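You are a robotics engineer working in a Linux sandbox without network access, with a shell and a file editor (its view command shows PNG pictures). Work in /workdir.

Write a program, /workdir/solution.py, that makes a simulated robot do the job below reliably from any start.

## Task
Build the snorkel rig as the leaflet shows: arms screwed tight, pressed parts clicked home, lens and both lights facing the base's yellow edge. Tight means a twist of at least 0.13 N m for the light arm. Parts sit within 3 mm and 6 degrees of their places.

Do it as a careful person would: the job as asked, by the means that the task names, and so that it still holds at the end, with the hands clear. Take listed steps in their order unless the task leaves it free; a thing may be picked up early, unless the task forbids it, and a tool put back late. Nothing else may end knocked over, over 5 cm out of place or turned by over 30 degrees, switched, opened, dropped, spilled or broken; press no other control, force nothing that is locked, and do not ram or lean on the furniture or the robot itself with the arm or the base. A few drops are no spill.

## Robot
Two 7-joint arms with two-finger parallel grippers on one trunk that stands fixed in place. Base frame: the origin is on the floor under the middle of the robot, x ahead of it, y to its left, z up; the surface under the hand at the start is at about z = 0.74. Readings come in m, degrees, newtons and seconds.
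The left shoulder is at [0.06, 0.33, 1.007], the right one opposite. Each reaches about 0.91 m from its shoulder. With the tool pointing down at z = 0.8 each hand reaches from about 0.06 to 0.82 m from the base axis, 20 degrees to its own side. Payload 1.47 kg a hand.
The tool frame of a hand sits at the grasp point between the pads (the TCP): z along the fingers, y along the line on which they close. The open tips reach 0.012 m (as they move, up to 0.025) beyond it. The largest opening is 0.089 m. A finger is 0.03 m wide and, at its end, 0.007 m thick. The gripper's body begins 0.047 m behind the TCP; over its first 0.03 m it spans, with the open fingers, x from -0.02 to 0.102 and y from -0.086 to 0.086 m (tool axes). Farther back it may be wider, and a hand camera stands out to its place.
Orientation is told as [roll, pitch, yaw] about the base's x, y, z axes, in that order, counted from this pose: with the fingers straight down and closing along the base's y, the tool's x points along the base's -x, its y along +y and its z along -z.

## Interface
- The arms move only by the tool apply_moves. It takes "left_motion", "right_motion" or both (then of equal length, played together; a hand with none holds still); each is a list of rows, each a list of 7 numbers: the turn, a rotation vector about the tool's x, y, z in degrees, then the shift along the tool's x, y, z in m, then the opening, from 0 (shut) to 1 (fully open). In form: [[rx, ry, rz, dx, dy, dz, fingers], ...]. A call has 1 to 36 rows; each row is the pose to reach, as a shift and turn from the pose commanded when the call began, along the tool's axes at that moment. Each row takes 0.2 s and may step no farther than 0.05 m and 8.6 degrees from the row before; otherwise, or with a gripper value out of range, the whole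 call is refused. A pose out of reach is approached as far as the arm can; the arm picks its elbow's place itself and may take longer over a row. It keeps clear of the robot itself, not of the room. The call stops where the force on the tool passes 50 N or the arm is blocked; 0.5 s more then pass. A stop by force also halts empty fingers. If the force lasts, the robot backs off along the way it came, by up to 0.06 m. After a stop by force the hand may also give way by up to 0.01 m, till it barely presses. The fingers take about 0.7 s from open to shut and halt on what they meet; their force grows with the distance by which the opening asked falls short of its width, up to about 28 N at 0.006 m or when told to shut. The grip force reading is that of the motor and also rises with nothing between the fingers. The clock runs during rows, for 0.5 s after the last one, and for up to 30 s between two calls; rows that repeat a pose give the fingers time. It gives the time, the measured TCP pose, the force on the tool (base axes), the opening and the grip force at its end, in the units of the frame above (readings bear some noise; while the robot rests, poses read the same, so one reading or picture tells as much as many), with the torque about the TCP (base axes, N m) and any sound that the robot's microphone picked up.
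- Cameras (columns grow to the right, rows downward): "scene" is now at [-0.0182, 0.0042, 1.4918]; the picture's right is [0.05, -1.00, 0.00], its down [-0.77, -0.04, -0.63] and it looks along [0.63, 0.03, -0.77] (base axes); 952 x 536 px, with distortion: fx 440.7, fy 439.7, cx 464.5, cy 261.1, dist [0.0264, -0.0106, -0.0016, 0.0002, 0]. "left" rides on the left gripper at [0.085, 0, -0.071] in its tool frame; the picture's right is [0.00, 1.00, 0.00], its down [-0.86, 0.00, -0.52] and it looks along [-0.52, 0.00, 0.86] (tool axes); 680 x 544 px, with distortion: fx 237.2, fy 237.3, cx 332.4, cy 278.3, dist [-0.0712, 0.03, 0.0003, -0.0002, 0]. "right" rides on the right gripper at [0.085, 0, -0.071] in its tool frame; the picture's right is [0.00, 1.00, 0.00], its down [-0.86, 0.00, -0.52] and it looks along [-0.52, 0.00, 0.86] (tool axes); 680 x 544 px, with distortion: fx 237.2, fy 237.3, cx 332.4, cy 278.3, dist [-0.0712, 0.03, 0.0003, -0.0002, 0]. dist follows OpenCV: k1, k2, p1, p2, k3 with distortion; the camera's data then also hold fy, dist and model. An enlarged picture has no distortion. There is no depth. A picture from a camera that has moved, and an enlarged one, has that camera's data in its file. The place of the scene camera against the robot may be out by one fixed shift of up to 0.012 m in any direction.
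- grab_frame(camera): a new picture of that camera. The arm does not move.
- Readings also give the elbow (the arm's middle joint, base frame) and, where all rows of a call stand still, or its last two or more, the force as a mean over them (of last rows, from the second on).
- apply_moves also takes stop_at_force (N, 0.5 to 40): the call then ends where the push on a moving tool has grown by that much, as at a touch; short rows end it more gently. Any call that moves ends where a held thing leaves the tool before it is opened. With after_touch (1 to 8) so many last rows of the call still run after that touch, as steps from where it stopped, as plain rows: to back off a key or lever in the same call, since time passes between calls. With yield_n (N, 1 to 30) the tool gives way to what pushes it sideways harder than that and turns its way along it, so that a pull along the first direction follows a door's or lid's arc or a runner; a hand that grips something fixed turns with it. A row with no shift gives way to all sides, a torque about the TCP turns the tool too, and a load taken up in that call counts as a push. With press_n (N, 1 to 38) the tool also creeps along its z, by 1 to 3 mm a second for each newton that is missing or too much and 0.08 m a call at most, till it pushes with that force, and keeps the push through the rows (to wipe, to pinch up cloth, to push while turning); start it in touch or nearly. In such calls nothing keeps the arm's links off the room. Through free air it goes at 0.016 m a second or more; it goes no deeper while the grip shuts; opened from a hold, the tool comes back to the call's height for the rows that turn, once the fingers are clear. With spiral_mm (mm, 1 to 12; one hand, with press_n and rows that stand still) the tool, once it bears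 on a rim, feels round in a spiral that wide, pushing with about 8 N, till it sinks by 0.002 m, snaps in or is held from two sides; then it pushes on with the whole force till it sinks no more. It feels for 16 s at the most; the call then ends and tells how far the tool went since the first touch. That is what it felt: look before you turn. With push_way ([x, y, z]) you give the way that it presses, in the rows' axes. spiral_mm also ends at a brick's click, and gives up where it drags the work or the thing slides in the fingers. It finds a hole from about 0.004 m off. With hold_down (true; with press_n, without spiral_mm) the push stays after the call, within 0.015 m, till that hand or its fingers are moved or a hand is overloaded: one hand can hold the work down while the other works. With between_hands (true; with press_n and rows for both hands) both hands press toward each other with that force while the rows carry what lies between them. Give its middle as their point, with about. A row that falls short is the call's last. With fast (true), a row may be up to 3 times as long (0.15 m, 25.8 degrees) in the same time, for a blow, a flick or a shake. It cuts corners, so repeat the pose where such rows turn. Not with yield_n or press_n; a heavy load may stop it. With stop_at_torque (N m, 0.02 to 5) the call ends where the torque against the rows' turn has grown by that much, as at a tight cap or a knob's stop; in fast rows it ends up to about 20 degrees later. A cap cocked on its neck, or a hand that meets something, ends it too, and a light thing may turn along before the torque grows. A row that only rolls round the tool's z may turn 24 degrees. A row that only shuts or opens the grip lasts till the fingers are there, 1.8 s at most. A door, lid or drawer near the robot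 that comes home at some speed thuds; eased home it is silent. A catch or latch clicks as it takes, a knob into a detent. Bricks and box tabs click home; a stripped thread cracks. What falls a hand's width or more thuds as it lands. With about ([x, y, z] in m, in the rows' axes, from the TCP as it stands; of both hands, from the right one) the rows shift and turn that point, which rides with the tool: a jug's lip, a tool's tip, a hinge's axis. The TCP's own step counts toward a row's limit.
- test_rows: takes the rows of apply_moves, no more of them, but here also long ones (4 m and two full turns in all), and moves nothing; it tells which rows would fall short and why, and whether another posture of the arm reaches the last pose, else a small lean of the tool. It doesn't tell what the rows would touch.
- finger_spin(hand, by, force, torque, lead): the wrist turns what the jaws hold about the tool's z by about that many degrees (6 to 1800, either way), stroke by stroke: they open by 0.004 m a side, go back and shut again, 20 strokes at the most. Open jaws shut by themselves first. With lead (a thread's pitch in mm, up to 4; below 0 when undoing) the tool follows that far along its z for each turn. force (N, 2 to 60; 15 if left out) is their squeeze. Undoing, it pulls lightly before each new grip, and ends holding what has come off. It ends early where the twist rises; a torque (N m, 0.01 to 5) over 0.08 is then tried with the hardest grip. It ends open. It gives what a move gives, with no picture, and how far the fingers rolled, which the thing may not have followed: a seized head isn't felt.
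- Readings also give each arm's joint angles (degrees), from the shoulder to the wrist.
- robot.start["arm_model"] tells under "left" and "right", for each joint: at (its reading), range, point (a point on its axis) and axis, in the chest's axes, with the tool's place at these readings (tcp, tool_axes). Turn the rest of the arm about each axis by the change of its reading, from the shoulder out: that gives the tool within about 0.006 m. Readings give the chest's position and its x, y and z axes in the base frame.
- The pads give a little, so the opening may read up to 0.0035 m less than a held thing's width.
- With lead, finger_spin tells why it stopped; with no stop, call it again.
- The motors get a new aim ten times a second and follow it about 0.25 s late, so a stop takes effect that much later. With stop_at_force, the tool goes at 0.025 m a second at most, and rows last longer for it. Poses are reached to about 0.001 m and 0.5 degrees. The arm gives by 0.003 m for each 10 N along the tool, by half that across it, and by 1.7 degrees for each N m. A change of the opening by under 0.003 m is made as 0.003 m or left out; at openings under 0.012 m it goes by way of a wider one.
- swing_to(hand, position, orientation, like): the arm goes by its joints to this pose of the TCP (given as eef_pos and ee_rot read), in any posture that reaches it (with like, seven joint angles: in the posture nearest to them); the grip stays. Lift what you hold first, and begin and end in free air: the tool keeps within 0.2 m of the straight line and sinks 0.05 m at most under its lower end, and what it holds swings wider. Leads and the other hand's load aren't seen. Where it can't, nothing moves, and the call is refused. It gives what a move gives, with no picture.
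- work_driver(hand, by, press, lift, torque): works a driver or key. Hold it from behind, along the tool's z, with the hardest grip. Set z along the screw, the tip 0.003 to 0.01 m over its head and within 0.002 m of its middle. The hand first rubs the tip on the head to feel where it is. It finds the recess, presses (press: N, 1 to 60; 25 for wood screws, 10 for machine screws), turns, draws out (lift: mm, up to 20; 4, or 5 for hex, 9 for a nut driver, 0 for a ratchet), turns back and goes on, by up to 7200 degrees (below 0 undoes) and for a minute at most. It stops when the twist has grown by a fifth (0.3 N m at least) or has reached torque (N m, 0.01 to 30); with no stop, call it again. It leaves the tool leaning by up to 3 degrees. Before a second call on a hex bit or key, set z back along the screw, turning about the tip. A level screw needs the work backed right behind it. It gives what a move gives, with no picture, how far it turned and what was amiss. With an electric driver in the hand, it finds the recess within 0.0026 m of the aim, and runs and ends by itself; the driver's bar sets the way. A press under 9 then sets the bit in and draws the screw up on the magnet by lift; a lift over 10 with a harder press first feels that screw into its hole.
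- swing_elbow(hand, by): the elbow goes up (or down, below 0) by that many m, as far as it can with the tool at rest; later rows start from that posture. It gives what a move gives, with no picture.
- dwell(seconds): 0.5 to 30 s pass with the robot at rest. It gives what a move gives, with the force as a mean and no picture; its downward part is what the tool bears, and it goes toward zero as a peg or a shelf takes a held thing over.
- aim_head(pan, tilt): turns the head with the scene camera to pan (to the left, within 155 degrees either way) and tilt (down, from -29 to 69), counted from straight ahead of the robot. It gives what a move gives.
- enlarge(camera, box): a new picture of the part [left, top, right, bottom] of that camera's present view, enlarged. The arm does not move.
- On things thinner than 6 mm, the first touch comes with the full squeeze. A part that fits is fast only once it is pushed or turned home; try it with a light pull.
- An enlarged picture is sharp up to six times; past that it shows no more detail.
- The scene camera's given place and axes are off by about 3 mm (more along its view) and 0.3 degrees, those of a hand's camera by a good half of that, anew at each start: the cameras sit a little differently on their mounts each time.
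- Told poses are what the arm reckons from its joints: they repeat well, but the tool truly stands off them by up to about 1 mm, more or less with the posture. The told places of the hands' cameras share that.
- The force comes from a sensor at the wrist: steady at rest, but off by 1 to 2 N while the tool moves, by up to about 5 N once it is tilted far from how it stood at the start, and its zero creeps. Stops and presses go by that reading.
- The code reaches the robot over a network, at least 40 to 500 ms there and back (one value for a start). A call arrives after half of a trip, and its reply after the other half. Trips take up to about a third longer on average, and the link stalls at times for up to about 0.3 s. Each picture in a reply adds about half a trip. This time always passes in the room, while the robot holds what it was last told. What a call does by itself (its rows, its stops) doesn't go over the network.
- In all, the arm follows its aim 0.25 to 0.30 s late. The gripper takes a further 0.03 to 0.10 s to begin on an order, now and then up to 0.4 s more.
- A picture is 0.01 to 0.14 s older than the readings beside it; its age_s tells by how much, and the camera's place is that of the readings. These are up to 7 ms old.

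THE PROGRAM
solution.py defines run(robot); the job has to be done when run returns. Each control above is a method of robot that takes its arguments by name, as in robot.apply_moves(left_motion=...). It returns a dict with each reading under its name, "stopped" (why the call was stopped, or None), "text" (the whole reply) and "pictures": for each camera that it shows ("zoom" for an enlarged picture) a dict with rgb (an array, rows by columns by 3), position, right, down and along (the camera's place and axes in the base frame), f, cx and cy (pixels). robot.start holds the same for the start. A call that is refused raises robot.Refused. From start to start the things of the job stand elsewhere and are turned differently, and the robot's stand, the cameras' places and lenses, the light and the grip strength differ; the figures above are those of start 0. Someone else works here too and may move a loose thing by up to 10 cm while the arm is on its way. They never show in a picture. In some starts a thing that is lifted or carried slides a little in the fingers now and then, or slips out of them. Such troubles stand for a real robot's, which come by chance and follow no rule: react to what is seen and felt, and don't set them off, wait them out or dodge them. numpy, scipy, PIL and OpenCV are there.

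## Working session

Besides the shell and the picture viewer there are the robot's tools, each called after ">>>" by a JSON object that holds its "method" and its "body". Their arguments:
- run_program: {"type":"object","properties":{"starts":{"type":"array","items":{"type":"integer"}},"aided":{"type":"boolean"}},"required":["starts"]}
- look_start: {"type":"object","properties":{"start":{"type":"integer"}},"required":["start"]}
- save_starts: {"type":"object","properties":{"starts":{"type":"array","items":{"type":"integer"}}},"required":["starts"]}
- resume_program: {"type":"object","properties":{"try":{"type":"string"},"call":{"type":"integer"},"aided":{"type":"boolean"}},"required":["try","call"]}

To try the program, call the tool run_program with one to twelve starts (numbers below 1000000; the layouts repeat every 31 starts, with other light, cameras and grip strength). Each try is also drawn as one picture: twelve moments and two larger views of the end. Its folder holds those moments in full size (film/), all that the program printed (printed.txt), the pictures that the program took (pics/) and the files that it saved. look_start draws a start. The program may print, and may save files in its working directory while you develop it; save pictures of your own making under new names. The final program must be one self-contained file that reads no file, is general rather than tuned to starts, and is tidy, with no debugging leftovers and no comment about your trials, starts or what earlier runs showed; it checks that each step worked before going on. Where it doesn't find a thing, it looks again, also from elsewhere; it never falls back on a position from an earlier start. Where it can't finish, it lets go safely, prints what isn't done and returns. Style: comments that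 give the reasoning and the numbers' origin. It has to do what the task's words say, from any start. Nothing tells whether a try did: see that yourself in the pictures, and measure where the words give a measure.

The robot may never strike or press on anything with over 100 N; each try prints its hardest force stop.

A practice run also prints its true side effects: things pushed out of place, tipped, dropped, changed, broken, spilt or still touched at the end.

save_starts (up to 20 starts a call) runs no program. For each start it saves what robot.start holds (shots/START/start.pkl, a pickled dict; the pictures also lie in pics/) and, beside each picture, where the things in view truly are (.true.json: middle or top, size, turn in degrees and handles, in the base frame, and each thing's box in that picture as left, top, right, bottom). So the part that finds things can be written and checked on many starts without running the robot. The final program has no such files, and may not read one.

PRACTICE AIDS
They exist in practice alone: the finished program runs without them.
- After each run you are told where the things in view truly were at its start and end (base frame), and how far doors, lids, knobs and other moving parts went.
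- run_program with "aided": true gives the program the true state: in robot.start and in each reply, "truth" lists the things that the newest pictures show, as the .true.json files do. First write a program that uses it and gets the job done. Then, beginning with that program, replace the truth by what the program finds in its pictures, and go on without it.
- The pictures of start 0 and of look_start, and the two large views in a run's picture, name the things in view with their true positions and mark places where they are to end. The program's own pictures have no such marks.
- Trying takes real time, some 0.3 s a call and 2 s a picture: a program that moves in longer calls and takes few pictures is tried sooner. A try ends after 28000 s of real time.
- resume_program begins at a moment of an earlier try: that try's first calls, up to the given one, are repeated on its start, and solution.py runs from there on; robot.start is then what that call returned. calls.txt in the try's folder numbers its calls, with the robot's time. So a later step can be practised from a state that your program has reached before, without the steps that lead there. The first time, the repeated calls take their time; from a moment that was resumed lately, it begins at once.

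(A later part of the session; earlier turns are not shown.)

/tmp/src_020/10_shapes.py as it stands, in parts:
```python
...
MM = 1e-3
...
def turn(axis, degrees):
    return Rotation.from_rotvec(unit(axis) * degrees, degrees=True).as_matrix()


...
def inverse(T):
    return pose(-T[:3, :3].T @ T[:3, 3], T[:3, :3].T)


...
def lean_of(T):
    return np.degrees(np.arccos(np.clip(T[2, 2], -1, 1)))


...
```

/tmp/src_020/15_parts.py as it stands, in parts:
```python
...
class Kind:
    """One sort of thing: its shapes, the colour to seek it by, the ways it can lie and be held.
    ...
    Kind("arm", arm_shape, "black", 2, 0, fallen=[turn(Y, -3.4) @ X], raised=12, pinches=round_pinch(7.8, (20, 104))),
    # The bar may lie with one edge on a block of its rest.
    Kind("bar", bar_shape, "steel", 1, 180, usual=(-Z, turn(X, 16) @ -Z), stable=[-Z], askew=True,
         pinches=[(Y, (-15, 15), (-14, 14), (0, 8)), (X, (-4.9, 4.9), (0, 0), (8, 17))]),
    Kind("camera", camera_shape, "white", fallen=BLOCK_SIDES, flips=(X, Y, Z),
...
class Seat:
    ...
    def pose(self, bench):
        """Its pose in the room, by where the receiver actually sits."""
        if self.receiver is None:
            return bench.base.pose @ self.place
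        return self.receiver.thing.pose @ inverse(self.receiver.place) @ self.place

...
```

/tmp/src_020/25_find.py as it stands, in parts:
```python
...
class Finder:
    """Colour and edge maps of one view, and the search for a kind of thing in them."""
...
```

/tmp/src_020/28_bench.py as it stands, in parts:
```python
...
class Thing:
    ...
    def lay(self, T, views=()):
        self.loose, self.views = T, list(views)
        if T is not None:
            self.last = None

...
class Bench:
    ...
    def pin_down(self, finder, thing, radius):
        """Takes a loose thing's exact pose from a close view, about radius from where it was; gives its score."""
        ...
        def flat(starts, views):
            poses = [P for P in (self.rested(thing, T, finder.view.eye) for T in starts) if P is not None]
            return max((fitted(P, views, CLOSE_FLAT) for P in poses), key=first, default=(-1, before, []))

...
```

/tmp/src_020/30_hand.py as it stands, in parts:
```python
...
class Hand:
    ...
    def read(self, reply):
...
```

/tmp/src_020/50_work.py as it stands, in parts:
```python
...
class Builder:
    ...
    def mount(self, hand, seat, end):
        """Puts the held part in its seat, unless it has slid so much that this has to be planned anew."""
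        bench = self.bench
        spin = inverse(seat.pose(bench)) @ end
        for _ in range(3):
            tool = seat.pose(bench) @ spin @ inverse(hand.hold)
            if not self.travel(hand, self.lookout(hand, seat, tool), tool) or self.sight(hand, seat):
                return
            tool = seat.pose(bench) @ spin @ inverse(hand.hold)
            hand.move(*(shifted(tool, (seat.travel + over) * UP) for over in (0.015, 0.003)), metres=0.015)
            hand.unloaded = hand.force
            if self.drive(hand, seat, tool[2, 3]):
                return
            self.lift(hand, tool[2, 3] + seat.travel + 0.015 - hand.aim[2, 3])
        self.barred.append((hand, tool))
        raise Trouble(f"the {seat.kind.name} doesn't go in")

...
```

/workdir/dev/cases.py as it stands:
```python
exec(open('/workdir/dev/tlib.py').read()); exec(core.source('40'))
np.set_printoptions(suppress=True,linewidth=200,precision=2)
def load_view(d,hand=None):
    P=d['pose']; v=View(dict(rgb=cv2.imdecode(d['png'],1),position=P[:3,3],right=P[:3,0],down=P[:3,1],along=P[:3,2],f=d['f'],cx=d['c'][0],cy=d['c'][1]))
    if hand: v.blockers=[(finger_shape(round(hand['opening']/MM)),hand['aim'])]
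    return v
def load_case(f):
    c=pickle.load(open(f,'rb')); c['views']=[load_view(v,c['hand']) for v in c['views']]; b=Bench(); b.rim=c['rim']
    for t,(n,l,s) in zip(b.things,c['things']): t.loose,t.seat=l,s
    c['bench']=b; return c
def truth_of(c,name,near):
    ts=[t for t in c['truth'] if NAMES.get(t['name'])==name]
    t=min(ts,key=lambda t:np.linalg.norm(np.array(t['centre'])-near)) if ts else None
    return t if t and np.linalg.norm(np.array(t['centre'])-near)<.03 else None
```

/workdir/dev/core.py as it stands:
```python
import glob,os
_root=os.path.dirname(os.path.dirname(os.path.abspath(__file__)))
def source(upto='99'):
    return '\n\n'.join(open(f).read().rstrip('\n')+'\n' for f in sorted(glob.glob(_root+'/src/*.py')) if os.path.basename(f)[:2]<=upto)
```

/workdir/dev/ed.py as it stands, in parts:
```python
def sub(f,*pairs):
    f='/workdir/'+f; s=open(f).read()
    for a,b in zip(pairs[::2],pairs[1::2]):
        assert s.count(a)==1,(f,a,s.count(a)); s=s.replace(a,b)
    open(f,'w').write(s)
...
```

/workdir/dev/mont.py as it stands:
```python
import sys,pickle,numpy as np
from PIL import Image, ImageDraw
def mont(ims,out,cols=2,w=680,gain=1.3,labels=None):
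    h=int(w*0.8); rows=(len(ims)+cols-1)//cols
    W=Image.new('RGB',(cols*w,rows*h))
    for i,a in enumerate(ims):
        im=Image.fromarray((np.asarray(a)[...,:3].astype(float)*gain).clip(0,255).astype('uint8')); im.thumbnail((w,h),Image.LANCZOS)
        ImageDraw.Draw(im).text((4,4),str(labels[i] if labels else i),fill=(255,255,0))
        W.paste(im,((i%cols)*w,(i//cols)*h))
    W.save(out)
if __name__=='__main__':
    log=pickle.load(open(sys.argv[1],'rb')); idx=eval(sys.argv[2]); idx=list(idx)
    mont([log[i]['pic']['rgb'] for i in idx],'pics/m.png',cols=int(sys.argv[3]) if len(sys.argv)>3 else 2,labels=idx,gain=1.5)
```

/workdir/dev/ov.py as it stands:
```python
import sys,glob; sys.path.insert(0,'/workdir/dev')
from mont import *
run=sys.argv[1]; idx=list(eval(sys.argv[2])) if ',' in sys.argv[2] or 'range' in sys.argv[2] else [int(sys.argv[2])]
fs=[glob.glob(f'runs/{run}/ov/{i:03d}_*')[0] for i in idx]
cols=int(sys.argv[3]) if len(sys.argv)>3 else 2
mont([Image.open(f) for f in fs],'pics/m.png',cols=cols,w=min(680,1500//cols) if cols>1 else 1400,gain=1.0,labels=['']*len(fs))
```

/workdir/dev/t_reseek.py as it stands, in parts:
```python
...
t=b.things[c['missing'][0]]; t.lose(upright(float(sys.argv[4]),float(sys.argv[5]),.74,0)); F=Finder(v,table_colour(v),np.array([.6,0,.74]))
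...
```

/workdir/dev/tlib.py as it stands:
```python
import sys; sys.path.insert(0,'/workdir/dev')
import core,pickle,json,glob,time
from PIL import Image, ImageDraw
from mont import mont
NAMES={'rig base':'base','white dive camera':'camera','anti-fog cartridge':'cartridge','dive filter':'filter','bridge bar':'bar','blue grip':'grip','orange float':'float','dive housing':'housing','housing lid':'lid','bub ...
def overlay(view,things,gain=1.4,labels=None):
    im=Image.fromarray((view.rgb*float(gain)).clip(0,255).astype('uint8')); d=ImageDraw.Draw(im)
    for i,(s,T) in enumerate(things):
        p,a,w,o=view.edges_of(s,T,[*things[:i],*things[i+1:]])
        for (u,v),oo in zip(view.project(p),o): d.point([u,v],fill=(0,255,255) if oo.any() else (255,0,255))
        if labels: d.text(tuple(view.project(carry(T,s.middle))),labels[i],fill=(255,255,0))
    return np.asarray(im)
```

```bash
cd /workdir; W=200 dev/lg 020_start37 | grep -v "apply\|swing" | sed -n '/DROP bar/,$p' | head -50; cat dev/t_route.py
```

```text
588c270 DROP bar at [516 93 906]y130l[0 0] 8/14
594c272 NOGO l [407 126 895]y169l[0 0] 6s q[-52 55 98 124 -57 77 43] at [451 114 899]y153l[0 0] the bar slipped out of the hand
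594c272 TROUBLE the bar slipped out of the hand
594c272 ===== bar [0 0 95.5] cpu114
597c278 SEEK far 3s bar:0.72 [481.7 153.7 748.5]y108.7l5.3 err[11 -4 -6.1]t88/5 #57
597c278 STUDY bar
613c281 go l [497 191 854]y67l[0 0] 16s 
613c282 inspect bar l [468.4 158.9 741.3]y109.1l7.9 d[-13.7 4.5 -7.2]r[5.1 -2.6 0.5] 0.67 n1 err[-2.7 0.5 -13.3]t88/8 #58
625c284 go l [483 196 847]y-113l[0 0] 13s 
625c285 LOW inspect bar l [469.2 156.9 744.1]y108.3l20.4 d[-1 -1.9 2.3]r[-0.2 -12.9 -0.3] 0.6 n2 err[-3.7 -1.4 -11 ]t88/20 #59
625c285 ROUTE bar 9.8s l20(4.9)d3w10 l40(4.8)d3w10 l0(2.2)d6w28 l0(1.5)d6w28
650c289 go l [481 168 837]y-162l[-10 18] 25s 
650c290 inspect bar l [453.7 152 740.3]y-75.1l34.2 d[-8 -3.2 -4.7]r[-12.8 52.7 -5.6] 0.71 n1 err[-11.7 -4.6 -15.7]t88/34 #60
650c290 ROUTE bar 6.7s l14(4.6)d3w10 l20(3.6)d3w10 r0(2.2)d6w28 r0(1.5)d6w28
670c292 go l [489 163 829]y-165l[-5 13] 20s 
670c293 LOW inspect bar l [454.1 154.7 739.4]y-71.3l33.4 d[0 3.4 -0.8]r[-3 -2.1 3.8] 0.59 n2 err[-11.7 -1.2 -16.5]t88/33 #61
685c297 TROUBLE the hand met something over the bar
685c297 ===== bar [0 0 95.5] cpu167
688c303 SEEK far 5s bar:0.20 kept #62
688c303 STUDY bar
706c307 go r [432 125 844]y-129l[0 0] 18s 
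706c308 inspect bar r [461.7 169.1 744.5]y-71.3l97.0 d[11.4 14.9 -3 ]r[-21.6 59.9 -5.9] 0.81 n1 err[-0.3 13.7 -19.5]t88/97 #63
719c310 go r [436 196 844]y-39l[0 0] 13s 
719c311 LOW inspect bar r [481.9 163.8 747.8]y112.4l83.5 d[4.4 -11.2 5.3]r[-17.8 -11.3 -173.9] 0.5 n2 err[4.1 2.5 -14.2]t88/83 #64
719c311 ROUTE bar 0.1s NONE
719c311 ROUTE light 1.7s l11(2.3)d8w62 l10(1.0)d8w62
740c316 go l [517 218 838]y89l[-11 1] 21s 
740c317 inspect light l [518 172.9 751.1]y-91.1l80.1 d[2.8 -1.4 -0.4]r[0.8 -1 0.3] 0.92 n1 err[1.5 0.2 0 ]t80/80 #65
746c320 inspect light l d[-0.3 -0.3 1.1]r[0 0.1 0 ] 0.87 n2 err[1.2 -0.1 1.2]t80/80 #66
759c326 go l [395 -231 805]y120l[-9 -5] 7s 
759c327 SLID hold light w62.0 d[0.5 0 3.5]r[0 0 0] [0.68 0.92] err[-0.5 0.1 1 ]t80/80 #67
762c329 go l [394 -230 808]y120l[-9 -5] 3s 
762c330 hold light w62.0 d[0 0 0]r[0 0.1 0 ] [0.91] err[-1 0 0.3]t80/80 #68
774c337 inspect light l d[0.3 -0.7 -0.2]r[-0.1 0 -0.3] 0.92 n1 err[-0.7 0.3 0.1]t80/80 #69
774c337 ROUTE bar 0.1s NONE
774c337 TROUBLE no grasp takes the bar home
774c337 ===== bar [0 0 95.5] cpu193
780c339 STUDY bar
788c342 go r [450 131 848]y-130l[0 0] 8s 
788c343 inspect bar r [481.3 159.5 758.4]y107.2l75.5 d[-0.8 -3.2 11.7]r[-11.2 4.5 -5.4] 0.8 n1 err[1.3 1.3 -4.5]t61/76 #70
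804c347 go l [481 118 860]y98l[0 0] 16s 
804c348 inspect bar l [480.2 162.2 757.3]y106.7l75.5 d[-1 2.7 -1.1]r[1.9 0.6 -0.5] 0.65 n2 err[0.3 4 -5.6]t61/75 #71
804c348 ROUTE bar 0.8s NONE
804c348 TROUBLE no grasp takes the bar home
804c348 ===== bar [0 0 95.5] cpu205
815c350 STUDY bar
822c352 go r [449 130 859]y-130l[0 0] 7s 
822c353 inspect bar r [480.8 158.9 753.1]y108.5l78.9 d[0.5 -3.4 -4.7]r[-7.3 -5.6 2.3] 0.85 n1 err[0.8 0.6 -10.2]t61/79 #72
829c355 go r [488 120 854]y110l[0 0] 7s 
829c356 inspect bar r [478.4 170.2 747 ]y106.3l71.5 d[-2.3 11.8 -5 ]r[0.7 7.8 -3.6] 0.62 n1 err[-1.5 12.4 -15.3]t61/71 #73
exec(open('/workdir/dev/cases.py').read())
class Fake:
    def __init__(s,d): s.start=d
r=Fake(pickle.load(open('shots/0/start.pkl','rb'))); hands=[Hand(r,'left'),Hand(r,'right')]
_ch=Route.chain
def ch(s,*a): s.links=_ch(s,*a); return s.links
Route.chain=ch
b=load_case(f'runs/{sys.argv[1]}/cases/001_survey.pkl')['bench']; done=set(); rng=np.random.default_rng(int(sys.argv[2])); only=sys.argv[3:]
for seat in leaflet_seats():
    th=[t for t in b.all(seat.kind.name) if t.seat is None][0]; k=th.kind; th.loose=None
    if k.name not in done and (not only or k.name in only):
        done.add(k.name); spots=b.free_spots(count=12)
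        for R0 in k.usual[:3]+k.fallen:
            out=[]
            for spot in (spots[0],spots[-1]):
                th.lay(k.lying(turn(UP,rng.uniform(0,360))@R0,*spot)); t0=time.time(); R=Route(b,hands,th,seat)
                out.append(f'{time.time()-t0:4.1f}s '+(' '.join(f"{hands[h].name[0]}{lean_of(R.poses[p]@R.tools[g]@pose(rotation=HANGING)):.0f}"+(f'd{1e3*R.firmness[g]:.0f}w{R.widths[g]*1e3:.0f}' if i%2==0 else '|') for i,(p,h,g) in enumerate(R.links)) if R.found else 'NONE'))
            print(f'{k.name:9s}',(-R0[2]).round(1),' ;; '.join(out),flush=True)
    th.loose=None; th.seat=seat.place; seat.thing=th
```

```bash
cd /workdir; cat > /tmp/e1.py <<'EOF'
exec(open('/workdir/dev/ed.py').read())
sub('src/15_parts.py','''    # The bar may lie with one edge on a block of its rest.
    Kind("bar", bar_shape, "steel", 1, 180, usual=(-Z, turn(X, 16) @ -Z), stable=[-Z], askew=True,
         pinches=[(Y, (-15, 15), (-14, 14), (0, 8)), (X, (-4.9, 4.9), (0, 0), (8, 17))]),''','''    # The bar may lie with one edge on a block of its rest. Let go at a slant, it falls flat.
    Kind("bar", bar_shape, "steel", 1, 180, usual=(-Z, turn(X, 16) @ -Z), fallen=(Y, turn(X, 45) @ Z),
         stable=(-Z, turn(X, 45) @ -Z), askew=True,
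         pinches=[(Y, (-15, 15), (-14, 14), (0, 8)), (X, (-4.9, 4.9), (0, 0), (8, 17)), (Z, (22, 26), (-14, 14), (0, 8))]),''')
sub('src/50_work.py','''        spin = inverse(seat.pose(bench)) @ end
        for _ in range(3):''','''        spin = inverse(seat.pose(bench)) @ end
        for _ in range(2):''')
EOF
python3 /tmp/e1.py; dev/mk; python3 dev/t_route.py 020_start37 1 bar;  python3 dev/t_route.py 020_start36 2 bar; python3 dev/t_route.py 020_start39 3 bar
```

```text
bar       [-0. -0. -1.]  0.3s r0d6w28 r0| ;;  0.5s l0d6w28 l0|
bar       [ 0.   0.3 -1. ]  7.8s l16d3w10 l0| r0d6w28 r0| ;;  7.1s l6d3w10 l10| r0d6w28 r0|
bar       [ 0.  1. -0.] 16.2s r10d3w10 r35| l45d3w10 l0| r0d6w28 r0| ;; 18.1s r10d3w10 r35| l45d3w10 l0| r0d6w28 r0|
bar       [-0.  -0.7  0.7] 12.0s l46d1w8 l46| r15d3w10 r30| l0d6w28 l0| ;;  2.0s NONE
bar       [-0. -0. -1.]  0.5s r0d6w28 r0| ;;  0.2s r10d6w28 r10|
bar       [ 0.   0.3 -1. ]  8.6s r16d3w10 r0| l0d6w28 l0| ;;  7.1s r4d3w10 r20| l0d6w28 l0|
bar       [ 0.  1. -0.] 15.6s r10d3w10 r35| l45d3w10 l0| r0d6w28 r0| ;; 14.3s r10d3w10 r35| l15d3w10 l30| r0d6w28 r0|
bar       [-0.  -0.7  0.7] 19.1s r45d1w8 r45| l15d3w10 l30| r0d6w28 r0| ;; 18.4s r45d1w8 r45| l15d3w10 l30| r0d6w28 r0|
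bar       [-0. -0. -1.]  0.5s r0d6w28 r0| ;;  0.3s l0d6w28 l0|
bar       [ 0.   0.3 -1. ]  8.7s r16d3w10 r0| l0d6w28 l0| ;;  6.2s l16d3w10 l0| r0d6w28 r0|
bar       [ 0.  1. -0.] 14.3s l10d3w10 l35| l15d3w10 l30| r0d6w28 r0| ;; 11.6s l10d3w10 l35| l15d3w10 l30| r0d6w28 r0|
bar       [-0.  -0.7  0.7] 19.1s r46d1w8 r46| l45d3w10 l0| r0d6w28 r0| ;; 16.5s l45d1w8 l45| r15d3w10 r30| r0d6w28 r0|
```

```bash
cd /workdir; cat dev/t_reseek.py; cat dev/t_pin.py; ls runs/020_start37/cases | sed -n 40,70p
```

```text
exec(open('/workdir/dev/cases.py').read().replace("source('40')","source('28')"))
# RUN N kind lastx lasty
run_,n,name=sys.argv[1:4]; c=load_case(f'runs/{run_}/cases/{int(n):03d}_survey.pkl'); b=c['bench']; v=c['views'][0]
t=b.things[c['missing'][0]]; t.lose(upright(float(sys.argv[4]),float(sys.argv[5]),.74,0)); F=Finder(v,table_colour(v),np.array([.6,0,.74]))
t0=time.time(); b.seek(F,[t],FROM_AFAR); print(time.time()-t0,t.pose is not None and (t.middle*1e3,lean_of(t.pose),F.rating(t.kind,t.pose,b.bodies(t))))
exec(open('/workdir/dev/cases.py').read().replace("source('40')","source('28')"))
for run_ in sys.argv[1:]:
    prev=None
    for f_ in sorted(glob.glob(f'runs/{run_}/cases/*_in_*.pkl')):
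        c=load_case(f_); b=c['bench']; t=b.things[c['index']]; v=c['views'][0]; n=int(f_.split('/')[-1][:3])
        second=prev and prev[0]==c['index'] and prev[1]==n-1
        t.lay(prev[2] if second else c['before'],prev[3] if second else [])
        t0=time.time(); r=b.pin_down(Finder(v,c['hand']['rgb'],t.middle,1.2*MM),t,.008 if second else .025); prev=(c['index'],n,t.pose,t.views)
        tr=truth_of(c,t.kind.name,t.middle); h=carry(t.pose,t.kind.shape.hull); m=(h.min(0)+h.max(0))/2 if t.kind.name=='light' else t.middle
        d=offset_from(t.pose,t.kind.nearest_alike(c['T'],t.pose),t.middle)
        if r<.7 or np.linalg.norm(d[3:])>1e-3 or np.linalg.norm(d[:3])>.03 or time.time()-t0>4:
            print(f_[5:],f'{time.time()-t0:.1f}s r{r:.2f} n{len(t.views)} vs old',(d[3:]*1e3).round(1),np.degrees(d[:3]).round(),'err',tr and (((m-tr['centre'])*1e3).round(1),tr['tilt'],round(lean_of(t.pose))),flush=True)
046_sight_grip.pkl
047_ver_grip.pkl
048_in_grip.pkl
049_in_grip.pkl
050_hold_grip.pkl
052_sight_grip.pkl
053_ver_grip.pkl
054_in_bar.pkl
055_in_bar.pkl
056_in_bar.pkl
057_survey.pkl
058_in_bar.pkl
059_in_bar.pkl
060_in_bar.pkl
061_in_bar.pkl
062_survey.pkl
063_in_bar.pkl
064_in_bar.pkl
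065_in_light.pkl
066_in_light.pkl
067_hold_light.pkl
068_hold_light.pkl
069_in_light.pkl
070_in_bar.pkl
071_in_bar.pkl
072_in_bar.pkl
073_in_bar.pkl
074_in_bar.pkl
075_survey.pkl
076_in_bar.pkl
077_in_bar.pkl
```

```bash
cd /workdir; cat src/25_find.py
```

```text
# ----------------------------------------------------------------------------------------------
# Finding things in a picture
# ----------------------------------------------------------------------------------------------

TABLE_Z = 0.74
EDGE_WAYS = 8
RIVALLED = 0.35  # the most that a pixel counts for one thing where a known other would look the same


def soft_range(values, low, high, softness):
    return np.clip(np.minimum(values - low, high - values) / softness + 1, 0, 1)


def level_grid(x, y, step, z=TABLE_Z):
    return np.stack(np.meshgrid(np.arange(*x, step), np.arange(*y, step), [z], indexing="ij"), -1)[:, :, 0]


def table_colour(view):
    """The table's colour in this camera, from the brighter half of what lies in front of the robot."""
    points = level_grid((0.33, 0.75), (-0.45, 0.45), 0.01).reshape(-1, 3)
    rgb = sample(view.rgb, view.project(points[view.shows(points)])).astype(float)
    rgb = rgb[(rgb[:, 1] > 0.93 * rgb[:, 0]) & (rgb[:, 1] > 1.08 * rgb[:, 2]) & (rgb[:, 1] < 1.2 * rgb[:, 0])]
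    return np.median(rgb[rgb[:, 1] >= np.median(rgb[:, 1])], axis=0)


class Finder:
    """Colour and edge maps of one view, and the search for a kind of thing in them."""

    def __init__(self, view, table_rgb, centre, grain=2 * MM):
        """The maps are as coarse as grain at the centre; the edge fit then uses every pixel."""
        self.view = view
        self.scale = min(1.0, view.metres_per_pixel(centre) / grain)
        self.pixel = view.metres_per_pixel(centre) / self.scale
        rgb = cv2.resize(view.rgb, None, fx=self.scale, fy=self.scale, interpolation=cv2.INTER_AREA)
        rgb = cv2.GaussianBlur(rgb * (TABLE_RGB / table_rgb).astype(np.float32), (0, 0), 0.6)
        self.size = np.array(rgb.shape[1::-1])
        self.glare = soft_range((rgb * table_rgb / TABLE_RGB).min(2), 235, 255, 30).astype(np.float32)

        # The lamps differ in tint and light some places more, so the table's own look is followed from place to place.
        log = np.log(rgb + 6) - np.log(TABLE_RGB + 6).astype(np.float32)
        tint, drift = log - log[..., 1:2], np.zeros(3, np.float32)
        lit = soft_range(log[..., 1], -1.3, 0.45, 0.15)
        for tolerance in (0.09, 0.06, 0.05):
            weight = (lit * np.exp(-(np.linalg.norm(tint - drift, axis=2) / tolerance) ** 2))[..., None]
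            box = (2 * int(0.1 / self.pixel) + 1,) * 2
            usual = cv2.blur(log * weight, box) / (cv2.blur(weight, box)[..., None] + 0.08)
            drift = usual - usual[..., 1:2]
        self.table = lit * soft_range(np.linalg.norm(tint - drift, axis=2), 0, 0.045, 0.03)

        evened = rgb * np.exp(-drift - np.maximum(usual[..., 1:2], 0)) / 255
        hue, saturation, value = cv2.split(cv2.cvtColor(np.clip(evened, 0, 1), cv2.COLOR_RGB2HSV))
        maps = [soft_range(wrapped(hue - h), -spread, spread, 6) * soft_range(saturation, *s, 0.1)
                * soft_range(value, *v, 0.08) * (1 - self.table) for h, spread, s, v in COLOURS.values()]
        self.dull = soft_range(saturation, 0, 0.25, 0.1) * soft_range(value, 0.12, 0.45, 0.08)
        dx, dy = (cv2.Sobel(np.log(rgb + 20), cv2.CV_32F, *way) / 4 for way in ((1, 0), (0, 1)))
        strength = np.sqrt((dx * dx + dy * dy).sum(2)) + 1e-6
        clear = np.clip((strength - 0.06) / 0.15, 0, 1)
        for angle in np.arange(EDGE_WAYS) * np.pi / EDGE_WAYS:
            square = np.linalg.norm(dx * np.cos(angle) + dy * np.sin(angle), axis=2) / strength
            maps.append(cv2.GaussianBlur(clear * square ** 6, (0, 0), 0.8) * 1.2)
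        self.maps = np.array(maps, np.float32)

    def place(self, points):
        return (self.view.project(points) + 0.5) * self.scale - 0.5

    def bare(self, points):
        """Which of these points of the table are seen as such."""
        return (sample(self.table, self.place(points)) > 0.5) & self.view.inside(self.view.project(points))

    def outline(self, things):
        """The pixels that these (shape, pose) pairs cover."""
        mask = np.zeros(self.size[::-1], np.uint8)
        for shape, T in things:
            points = carry(T, shape.rims[:, :3])
            ahead = self.view.depth(points) > 0.02
            uv = np.clip(self.place(points), -3000, 3000).round().astype(np.int32)
            for n in np.unique(shape.rims[ahead, 14]):
                cv2.fillConvexPoly(mask, cv2.convexHull(uv[ahead & (shape.rims[:, 14] == n)]), 1)
        return mask > 0

    def rivals(self, kind, known):
        """The pixels of known things that could be taken for this kind."""
        index, grey = COLOUR_INDEX[kind.colour], COLOURS[kind.colour][1] == 180
        alike = [(shape, T) for shape, T in known if index in shape.colours or shape.top > 0.2
                 or grey and COLOUR_INDEX["wood"] not in shape.colours]
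        return self.outline([*alike, *self.view.blockers])

    def table_top(self, rim):
        """The pixels of the table top, short of its rim by some 8 mm."""
        mask = np.zeros(self.size[::-1], np.uint8)
        border = np.vstack([np.linspace(a, b, 40) for a, b in zip(rim, np.roll(rim, 1, 0))])
        border = np.clip(self.place(np.c_[border, np.full(len(border), TABLE_Z)]), -3000, 3000)
        cv2.fillConvexPoly(mask, cv2.convexHull(border.astype(np.int32)), 1)
        return cv2.erode(mask, np.ones((9, 9))) > 0

    def strays(self, known, rim):
        """For each patch on the table that no known thing explains, largest first, the room that it may fill."""
        explained = cv2.dilate(self.outline([*known, *self.view.blockers]).astype(np.uint8), np.ones((7, 7))) > 0
        odd = ((self.table < 0.5) & self.table_top(rim) & ~explained).astype(np.uint8)
        _, labels = cv2.connectedComponents(cv2.morphologyEx(odd, cv2.MORPH_OPEN, np.ones((5, 5))))
        grid = level_grid(*zip(rim.min(0), rim.max(0)), 6 * MM).reshape(-1, 3)

        def label(points):
            u, v = np.clip(self.place(points).round().astype(int), 0, self.size - 1).T
            return labels[v, u]
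        feet = label(grid)
        columns = {n: np.vstack([grid[feet == n] + z * UP for z in np.arange(0, 0.09, 6 * MM)]) for n in set(feet) - {0}}
        return sorted((points[label(points) == n] for n, points in columns.items()), key=len, reverse=True)

    def seeds(self, kind, rivals, rim):
        """Places on the table round which the kind's colour gathers, the likeliest first."""
        colour = self.maps[COLOUR_INDEX[kind.colour]] * self.table_top(rim) * cv2.erode(np.uint8(~rivals), np.ones((5, 5)))
        density = cv2.GaussianBlur(colour, (0, 0), min(0.3 * kind.shape.radius, 0.04) / self.pixel)
        v, u = np.nonzero((density == cv2.dilate(density, np.ones((15, 15)))) & (density > 0.04))
        uv = (np.c_[u, v][np.argsort(-density[v, u])] + 0.5) / self.scale - 0.5
        places = []
        for place in self.view.on_level(uv, TABLE_Z + kind.shape.middle[2]) if len(uv) else []:
            if all(np.linalg.norm(place - other) > 0.02 for other in places):
                places.append(place)
        return places

    def sweep(self, kind, poses, radius, rivals):
        """Slides each pose over the table by up to radius; gives (score, pose) of each one's best place."""
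        maps = np.where(rivals, np.minimum(self.maps, RIVALLED), self.maps)
        step = max(1.5 * self.pixel, radius / 16)
        shifts = level_grid(*[(-step * (radius // step), radius + 1e-6)] * 2, step, 0).reshape(-1, 3)
        shifts = shifts[np.linalg.norm(shifts, axis=1) <= radius]
        results = []
        for T in poses:
            eye = carry(inverse(T), self.view.eye)
            edge, along, weight, _ = kind.rough.seen_edges(eye)
            skin, colour, facing = kind.rough.seen_skin(eye)
            points = carry(T, np.vstack([skin, edge]))
            uv = self.place(points)
            tangent = self.place(carry(T, edge + along * MM)) - uv[len(skin):]
            way = np.round(np.arctan2(tangent[:, 0], -tangent[:, 1]) * EDGE_WAYS / np.pi).astype(int) % EDGE_WAYS
            layer = np.r_[colour, len(COLOURS) + way]
            weight = weight * np.linalg.norm(tangent, axis=1)
            share = np.r_[0.45 * facing / facing.sum(), 0.55 * weight / weight.sum()]
            # Over so short a slide each sample's place in the picture moves as good as linearly.
            moves = [(self.place(points + way * 0.01) - uv) / 0.01 for way in (X, Y)]
            u, v = (np.clip(uv[:, i] + shifts[:, :1] * moves[0][:, i] + shifts[:, 1:2] * moves[1][:, i] + 0.5,
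                            0, self.size[i] - 1).astype(int) for i in (0, 1))
            score = maps[layer, v, u] @ share
            results.append((score.max(), shifted(T, shifts[score.argmax()])))
        return results

    def colours_at(self, points, colours, rivals=None):
        u, v = np.clip(self.place(points).round().astype(int), 0, self.size - 1).T
        return np.minimum(self.maps[colours, v, u], 1 if rivals is None else np.where(rivals[v, u], RIVALLED, 1))

    def score(self, kind, T, known, rivals=None):
        """How well the picture bears out the kind at this pose (0..1), and how much of it is in sight."""
        skin, colour, facing = kind.rough.seen_skin(carry(inverse(T), self.view.eye))
        skin = carry(T, skin)
        shown = self.view.shows(skin, known)
        points, along, weight, out = self.view.edges_of(kind.shape, T, known)
        if not shown.any() or len(points) < 6:
            return 0.0, 0.0
        in_sight, skin, colour, facing = facing[shown].sum() / facing.sum(), skin[shown], colour[shown], facing[shown]
        # A lamp's glare speaks neither for nor against a face's colour. Nor does a dull grey on glossy black,
        # or on a white side, which the table's green lights up.
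        side = skin[:, 2] < carry(T, kind.rough.hull)[:, 2].max() - 3 * MM
        greying = (colour == COLOUR_INDEX["black"]) | side & (colour == COLOUR_INDEX["white"])
        unsure = np.maximum(sample(self.glare, self.place(skin)), greying * sample(self.dull, self.place(skin)))
        right = np.maximum(self.colours_at(skin, colour, rivals), unsure / 2)
        # Each colour counts by the root of its area, since small marks tell a part's front from its back.
        # So does a red mark that shows where none should be.
        group = np.where(self.colours_at(skin, COLOUR_INDEX["red"]) > 0.9, COLOUR_INDEX["red"], colour)
        filled = np.average(right, weights=facing / np.sqrt(np.bincount(group, facing)[group]))
        tolerance = max(0.8 * MM, 1.5 * self.view.metres_per_pixel(points[0]))
        _, miss, clear = self.view.measure(points, along, 1.5 * tolerance)
        met = np.average((clear > 0) * np.exp(-(miss / tolerance) ** 2), weights=weight)
        # A wrong guess inside a larger patch gives itself away by the colour that runs on past its outline.
        beyond = (points + 2.5 * self.pixel * out)[out.any(1)]
        free = self.view.shows(beyond + 0.2 * unit(beyond - self.view.eye), [(kind.shape, T), *known])
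        spill = self.colours_at(beyond[free], COLOUR_INDEX[kind.colour]).sum() / max(len(beyond), 1)
        return np.sqrt(met * filled) * (1 - spill), in_sight

    def rating(self, kind, T, known, rivals=None):
        """The score, marked down where less than half of the thing is in sight."""
        score, in_sight = self.score(kind, T, known, rivals)
        return score * min(1.0, in_sight / 0.5)

    def search(self, kind, poses, radius, rivals):
        """The three best poses near these that differ by 20 degrees or more."""
        picks = []
        for _, T in sorted(self.sweep(kind, poses, radius, rivals), key=first, reverse=True):
            if len(picks) < 3 and all(angle_between(T, other) > 20 for other in picks):
                picks.append(T)
        return picks
```

```bash
cd /workdir; python3 dev/t_reseek.py 020_start37 57 bar 0.48 0.12; cat > dev/t_one.py <<'EOF'
exec(open('/workdir/dev/cases.py').read().replace("source('40')","source('28')"))
# RUN N1 N2 ...: chain of pin_downs on one thing
run_=sys.argv[1]; prev=None
for n in sys.argv[2:]:
    f_=glob.glob(f'runs/{run_}/cases/{int(n):03d}_in_*.pkl')[0]; c=load_case(f_); b=c['bench']; t=b.things[c['index']]; v=c['views'][0]
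    t.lay(prev[0] if prev else c['before'],prev[1] if prev else [])
    t0=time.time(); r=b.pin_down(Finder(v,c['hand']['rgb'],t.middle,1.2*MM),t,.025); prev=(t.pose,t.views); tr=truth_of(c,t.kind.name,t.middle)
    print(n,f'{time.time()-t0:.1f}s r{r:.2f} n{len(t.views)} err',tr and (((t.middle-tr['centre'])*1e3).round(1),tr['tilt'],round(lean_of(t.pose))),flush=True)
EOF
python3 dev/t_one.py 020_start37 58 59 60 61; python3 dev/ov.py 020_start37 57,58,59,63 2
```

```text
3.038386344909668 (array([475.67, 154.48, 760.15]), np.float64(21.299579846801272), np.float64(0.6798778719999))
58 5.3s r0.67 n1 err (array([ -2.7,   0.5, -13.3]), 88, 8)
59 7.2s r0.60 n2 err (array([ -3.7,  -1.4, -11. ]), 88, 20)
60 11.1s r0.61 n3 err (array([ 4.2, 10.2, -3. ]), 88, 90)
61 10.4s r0.61 n3 err (array([ 2.8,  7.3, -6. ]), 88, 91)
```

View /workdir/pics/m.png

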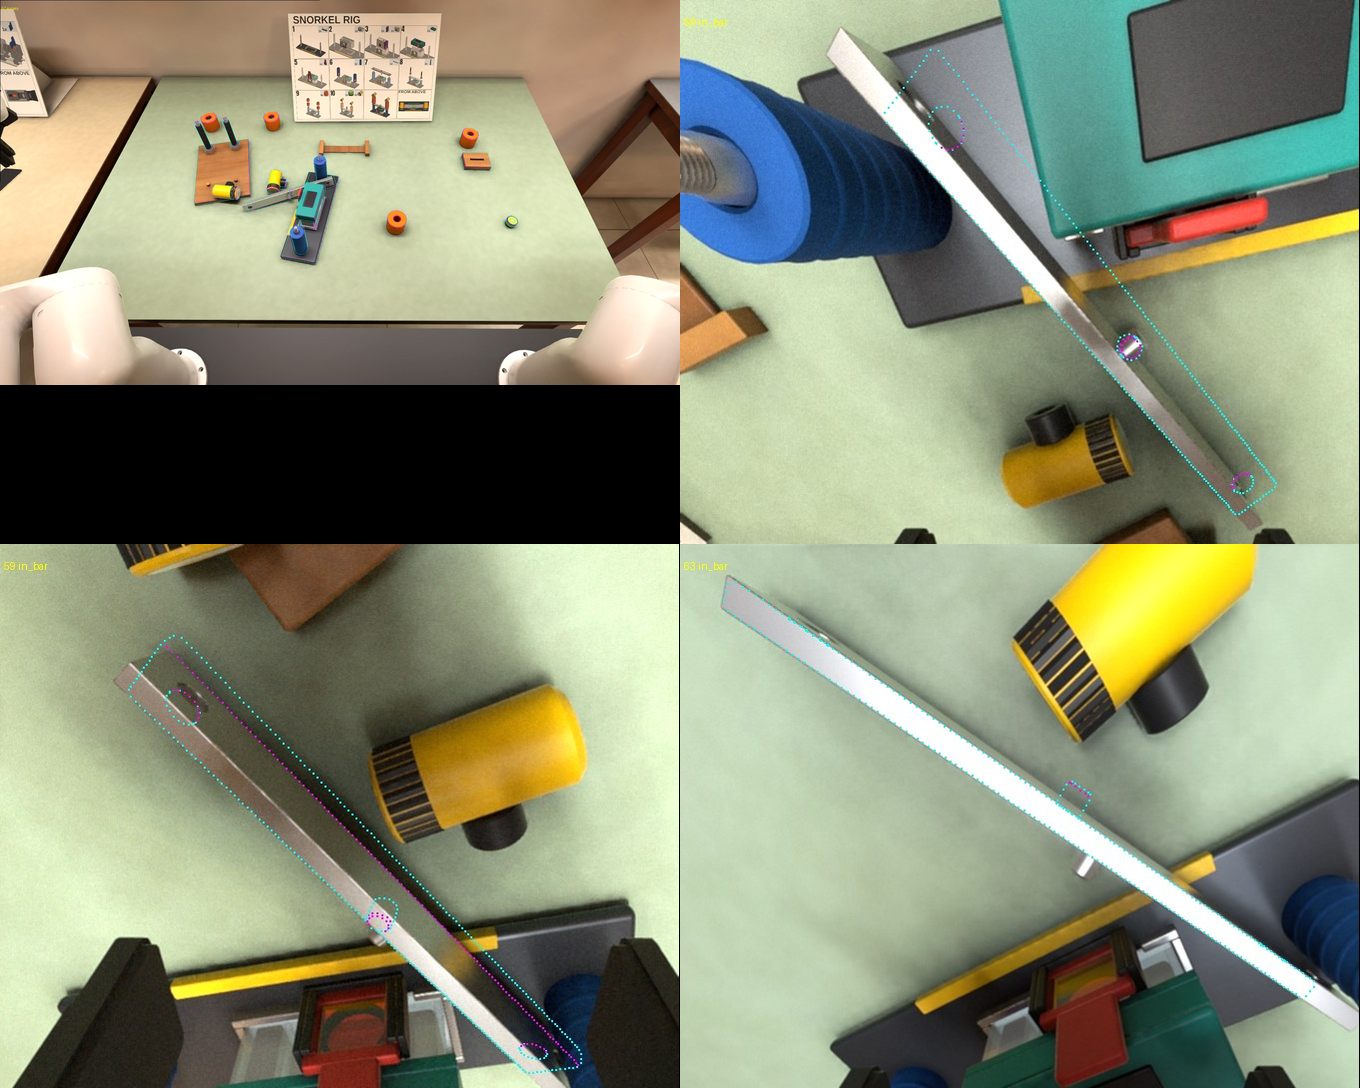

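```bash
cd /workdir; cat dev/t_seek.py; ls runs/*/cases/001_survey.pkl | wc -l; time python3 dev/t_seek.py runs/020*/cases/001_survey.pkl runs/019*/cases/001_survey.pkl 2>&1 | cut -c1-200
```

```text
exec(open('/workdir/dev/cases.py').read().replace("source('40')","source('28')"))
exec(open('/workdir/dev/t_survey.py').read().split("ims=[]")[1].split("if __name__")[0])
for f_ in sys.argv[1:]:
    c=load_case(f_); v=c['views'][0]; C=np.array([.6,0,.74]); rgb=table_colour(v)
    t0=time.time(); f=Finder(v,rgb,C); b=Bench(); b.find_table(f); b.seek(f,[t for t in b.things if t.pose is None],FROM_AFAR); t1=time.time()
    sc={t:f.rating(t.kind,t.pose,b.bodies(t)) if t.pose is not None else 0 for t in b.things if t.kind.name!='leaflet'}
    print(f_,round(t1-t0,1),' '.join(f"{t.kind.name}:{s:.2f}" for t,s in sc.items() if s<.75)); print('   ',compare(b,c['truth']))
    k=952/v.size[0]; P=v.pose
    h=View(dict(rgb=cv2.resize(v.rgb,None,fx=k,fy=k,interpolation=cv2.INTER_AREA),position=P[:3,3],right=P[:3,0],down=P[:3,1],along=P[:3,2],f=v.focal[0]*k,cx=(v.centre[0]+.5)*k-.5,cy=(v.centre[1]+.5)*k-.5))
    t0=time.time(); f=Finder(h,rgb,C); d=b.review(f)
    print('    half',round(k,2),round(time.time()-t0,1),'doubtful',[t.kind.name for t in d],' '.join(f"{t.kind.name}:{f.score(t.kind,t.pose,b.bodies(t))[0]:.2f}" for t in b.placed() if t.kind.name!='leaflet' and f.score(t.kind,t.pose,b.bodies(t))[0]<.62),len(b.covered),np.round(b.free_spots(),2)[:,:2].tolist())
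39
runs/020_start33/cases/001_survey.pkl 17.3 rest:0.00 camera:0.70 housing:0.61
    med [-4.4 -7.1  0. ] camera:[ 1. -1.  0.],6,0 bar:[ 13.  -0. -13.],0,3
    half 0.53 0.6 doubtful []  3488 [[0.38, 0.08], [0.4, -0.32], [0.32, 0.0], [0.48, -0.38], [0.34, -0.4], [0.4, 0.44]]
runs/020_start35/cases/001_survey.pkl 22.5 base:0.73 housing:0.65
    med [-6.4 -0.5  0. ] cartridge:[-0. -2. -0.],4,0 float:[ 5. -0. -0.],0,0 arm:[5. 3. 0.],0,0
    half 0.53 0.7 doubtful []  3698 [[0.38, 0.04], [0.38, 0.14], [0.3, -0.02], [0.32, 0.22], [0.3, 0.42], [0.36, -0.46]]
runs/020_start36/cases/001_survey.pkl 13.9 arm:0.62 housing:0.63
    med [  5.2 -10.9   0. ] housing:[-4.  3. -0.],-0,0 arm:[14.  6.  0.],0,0
    half 0.53 0.7 doubtful [] arm:0.61 3347 [[0.34, 0.26], [0.34, 0.36], [0.3, 0.16], [0.34, -0.44], [0.4, 0.44], [0.6, 0.4]]
runs/020_start37/cases/001_survey.pkl 13.5 light:0.75 rest:0.00 housing:0.71
    med [ 3.3 -8.2  0. ] bar:[ 10.   2. -10.],1,4
    half 0.53 0.7 doubtful []  3317 [[0.4, -0.26], [0.3, -0.22], [0.34, 0.26], [0.3, -0.04], [0.3, -0.32], [0.34, 0.36]]
runs/020_start39/cases/001_survey.pkl 9.8 housing:0.69
    med [-7.4  8.4  0. ] 
    half 0.53 0.7 doubtful []  3208 [[0.36, -0.16], [0.44, -0.22], [0.34, 0.26], [0.32, 0.16], [0.34, -0.26], [0.34, -0.48]]
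runs/020_start45/cases/001_survey.pkl 15.0 rest:0.64 camera:0.75
    med [-1.7 -2.7  0. ] bar:[-0.  3.  0.],1,5
    half 0.53 0.7 doubtful []  4240 [[0.3, 0.1], [0.32, 0.22], [0.34, -0.4], [0.3, -0.1], [0.3, 0.44], [0.3, 0.32]]
runs/019_start10/cases/001_survey.pkl 19.1 base:0.68
    med [20.5 -2.6  0.1] camera:[-1. -5.  0.],0,0 bar:[-4.  0.  5.],4,-0 grip:[1. 5. 0.],0,0 float:[ 5.  3. -0.],0,0 level:[ 4. -4.  0.],0,0 arm:[1. 4. 0.],0,0 light:[-7.  2.  7.],0,-29
    half 0.53 0.7 doubtful []  3027 [[0.38, 0.1], [0.32, 0.02], [0.52, -0.38], [0.32, 0.44], [0.3, -0.08], [0.3, -0.36]]
runs/019_start2/cases/001_survey.pkl 19.0 base:0.73 rest:0.00 camera:0.67 housing:0.64
    med [-5.2 -6.5  0. ] camera:[ 5. -4.  0.],5,0 bar:[ 11.   1. -10.],-0,5 float:[-4.  1.  0.],0,0 housing:[-5. -2. -0.],-0,0 light:[-5.  1.  2.],0,1
    half 0.53 0.7 doubtful []  3461 [[0.38, 0.08], [0.32, 0.0], [0.4, -0.32], [0.48, -0.38], [0.34, -0.4], [0.4, 0.44]]
runs/019_start3/cases/001_survey.pkl 16.1 light:0.71 camera:0.73 housing:0.70
    med [ 2.  -1.7  0.1] bar:[2. 1. 1.],-0,5 float:[ 8.  5. -0.],0,0 housing:[-4.  1.  0.],0,0 arm:[7. 7. 0.],0,0 light:[-6. -1.  9.],0,-40
    half 0.53 0.8 doubtful []  4924 [[0.4, -0.14], [0.48, -0.2], [0.38, -0.24], [0.4, 0.46], [0.4, -0.44], [0.5, -0.1]]
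runs/019_start9/cases/001_survey.pkl 14.5 housing:0.70
    med [7.8 4.6 0. ] filter:[ 5. -5. -0.],0,0 bar:[-4.  1.  4.],-1,13
    half 0.53 0.8 doubtful []  2991 [[0.36, 0.0], [0.34, -0.1], [0.4, 0.26], [0.52, 0.12], [0.4, 0.36], [0.34, -0.36]]
real	2m52.284s
user	3m20.134s
sys	0m3.885s
```

```bash
cd /workdir; cat dev/mkexp.py; python3 dev/mkexp.py 99; wc solution.py; cp -r src /tmp/src_021; head -14 solution.py
```

```text
import sys; sys.path.insert(0,'/workdir/dev')
import core
extra=''.join(open(f).read()+'\n' for f in sys.argv[2:])
open('/workdir/solution.py','w').write(core.source(sys.argv[1])+'\n'+extra)
  2373  16021 126212 solution.py
import contextlib
import copy
import functools
import itertools
import re

import cv2
import numpy as np
from scipy.spatial import cKDTree
from scipy.spatial.transform import Rotation


# ----------------------------------------------------------------------------------------------
# Rigid poses and shapes
```

>>> {"method": "run_program", "body": {"starts": [62,63]}}

```text
start 62: the program ran to its end; ended at 1072 s after 520 calls; force stops 0; side effects: none; picture: runs/021_start62/film.png
truly, at the start (base frame, m): rig base middle [0.515, 0.019, 0.797], turned 117.0 degrees; white dive camera middle [0.713, -0.299, 0.766], turned -94.0 degrees; anti-fog cartridge middle [0.53, -0.419, 0.766], turned -72.0 degrees; dive filter middle [0.588, -0.327, 0.78], turned -84.0 degrees; bridge bar middle [0.748, 0.084, 0.762], turned -91.0 degrees; blue grip middle [0.589, 0.212, 0.782], turned 148.0 degrees; orange float middle [0.819, 0.281, 0.761], turned -144.0 degrees; orange float middle [0.501, 0.199, 0.761], turned -146.0 degrees; blue grip middle [0.657, 0.194, 0.782], turned 114.0 degrees; orange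 float middle [0.782, -0.279, 0.761], turned -116.0 degrees; orange float middle [0.683, -0.124, 0.761], turned -26.0 degrees; dive housing middle [0.454, -0.212, 0.761], turned 91.0 degrees; housing lid middle [0.585, -0.181, 0.753], turned 65.0 degrees; bubble level middle [0.528, -0.33, 0.748], turned -180.0 degrees; light arm middle [0.613, 0.476, 0.809], turned -56.0 degrees; dive light middle [0.528, 0.452, 0.767], turned -121.0 degrees
truly, at the end (base frame, m): rig base middle [0.506, 0.009, 0.797], turned 124.0 degrees; white dive camera middle [0.51, 0.002, 0.781], turned 124.0 degrees; anti-fog cartridge middle [0.487, 0.036, 0.781], turned 124.0 degrees; dive filter middle [0.531, 0.016, 0.788], turned 124.0 degrees; bridge bar middle [0.506, 0.008, 0.844], turned 124.0 degrees; blue grip middle [0.449, 0.091, 0.793], turned 140.0 degrees; orange float middle [0.449, 0.091, 0.923], turned -171.0 degrees; orange float middle [0.449, 0.091, 0.881], turned -172.0 degrees; blue grip middle [0.561, -0.074, 0.793], turned 85.0 degrees; orange float middle [0.561, -0.075, 0.923], turned -83.0 degrees; orange float middle [0.561, -0.075, 0.881], turned -7.0 degrees; dive housing middle [0.511, 0.012, 0.772], turned 124.0 degrees; housing lid middle [0.505, 0.008, 0.8], turned 124.0 degrees; bubble level middle [0.506, 0.008, 0.853], turned -121.0 degrees; light arm middle [0.449, 0.091, 0.901], turned -113.0 degrees; dive light middle [0.561, -0.075, 0.97], turned 116.0 degrees
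The snorkel rig is built.

start 63: the program ran to its end; ended at 1663 s after 721 calls; force stops 0; side effects: none; picture: runs/021_start63/film.png
truly, at the start (base frame, m): rig base middle [0.547, -0.07, 0.797], turned -90.0 degrees; white dive camera middle [0.378, -0.163, 0.766], turned -53.0 degrees; anti-fog cartridge middle [0.447, -0.515, 0.766], turned -69.0 degrees; dive filter middle [0.626, -0.331, 0.78], turned -84.0 degrees; bridge bar middle [0.66, -0.045, 0.759], turned -108.0 degrees; blue grip middle [0.687, 0.132, 0.782], turned 78.0 degrees; orange float middle [0.797, 0.161, 0.761], turned -73.0 degrees; orange float middle [0.43, -0.021, 0.761], turned 152.0 degrees; blue grip middle [0.429, 0.085, 0.782], turned 15.0 degrees; orange float middle [0.675, -0.489, 0.761], turned 4.0 degrees; orange float middle [0.615, -0.415, 0.761], turned 152.0 degrees; dive housing middle [0.465, -0.323, 0.761], turned 125.0 degrees; housing lid middle [0.718, -0.256, 0.753], turned 87.0 degrees; bubble level middle [0.541, -0.506, 0.748], turned -178.0 degrees; light arm middle [0.638, 0.313, 0.809], turned -104.0 degrees; dive light middle [0.544, 0.379, 0.765], turned 109.0 degrees
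truly, at the end (base frame, m): rig base middle [0.547, -0.07, 0.797], turned -90.0 degrees; white dive camera middle [0.547, -0.062, 0.781], turned -90.0 degrees; anti-fog cartridge middle [0.548, -0.103, 0.781], turned 90.0 degrees; dive filter middle [0.521, -0.062, 0.788], turned 90.0 degrees; bridge bar middle [0.548, -0.071, 0.844], turned -90.0 degrees; blue grip middle [0.547, -0.17, 0.793], turned 47.0 degrees; orange float middle [0.548, 0.03, 0.923], turned -88.0 degrees; orange float middle [0.547, 0.03, 0.881], turned 167.0 degrees; blue grip middle [0.548, 0.03, 0.793], turned 15.0 degrees; orange float middle [0.547, -0.17, 0.923], turned 33.0 degrees; orange float middle [0.547, -0.17, 0.881], turned -179.0 degrees; dive housing middle [0.541, -0.07, 0.772], turned -90.0 degrees; housing lid middle [0.548, -0.07, 0.8], turned 90.0 degrees; bubble level middle [0.548, -0.071, 0.853], turned -134.0 degrees; light arm middle [0.547, -0.17, 0.901], turned 152.0 degrees; dive light middle [0.547, -0.17, 0.97], turned -90.0 degrees
The snorkel rig is built.
```

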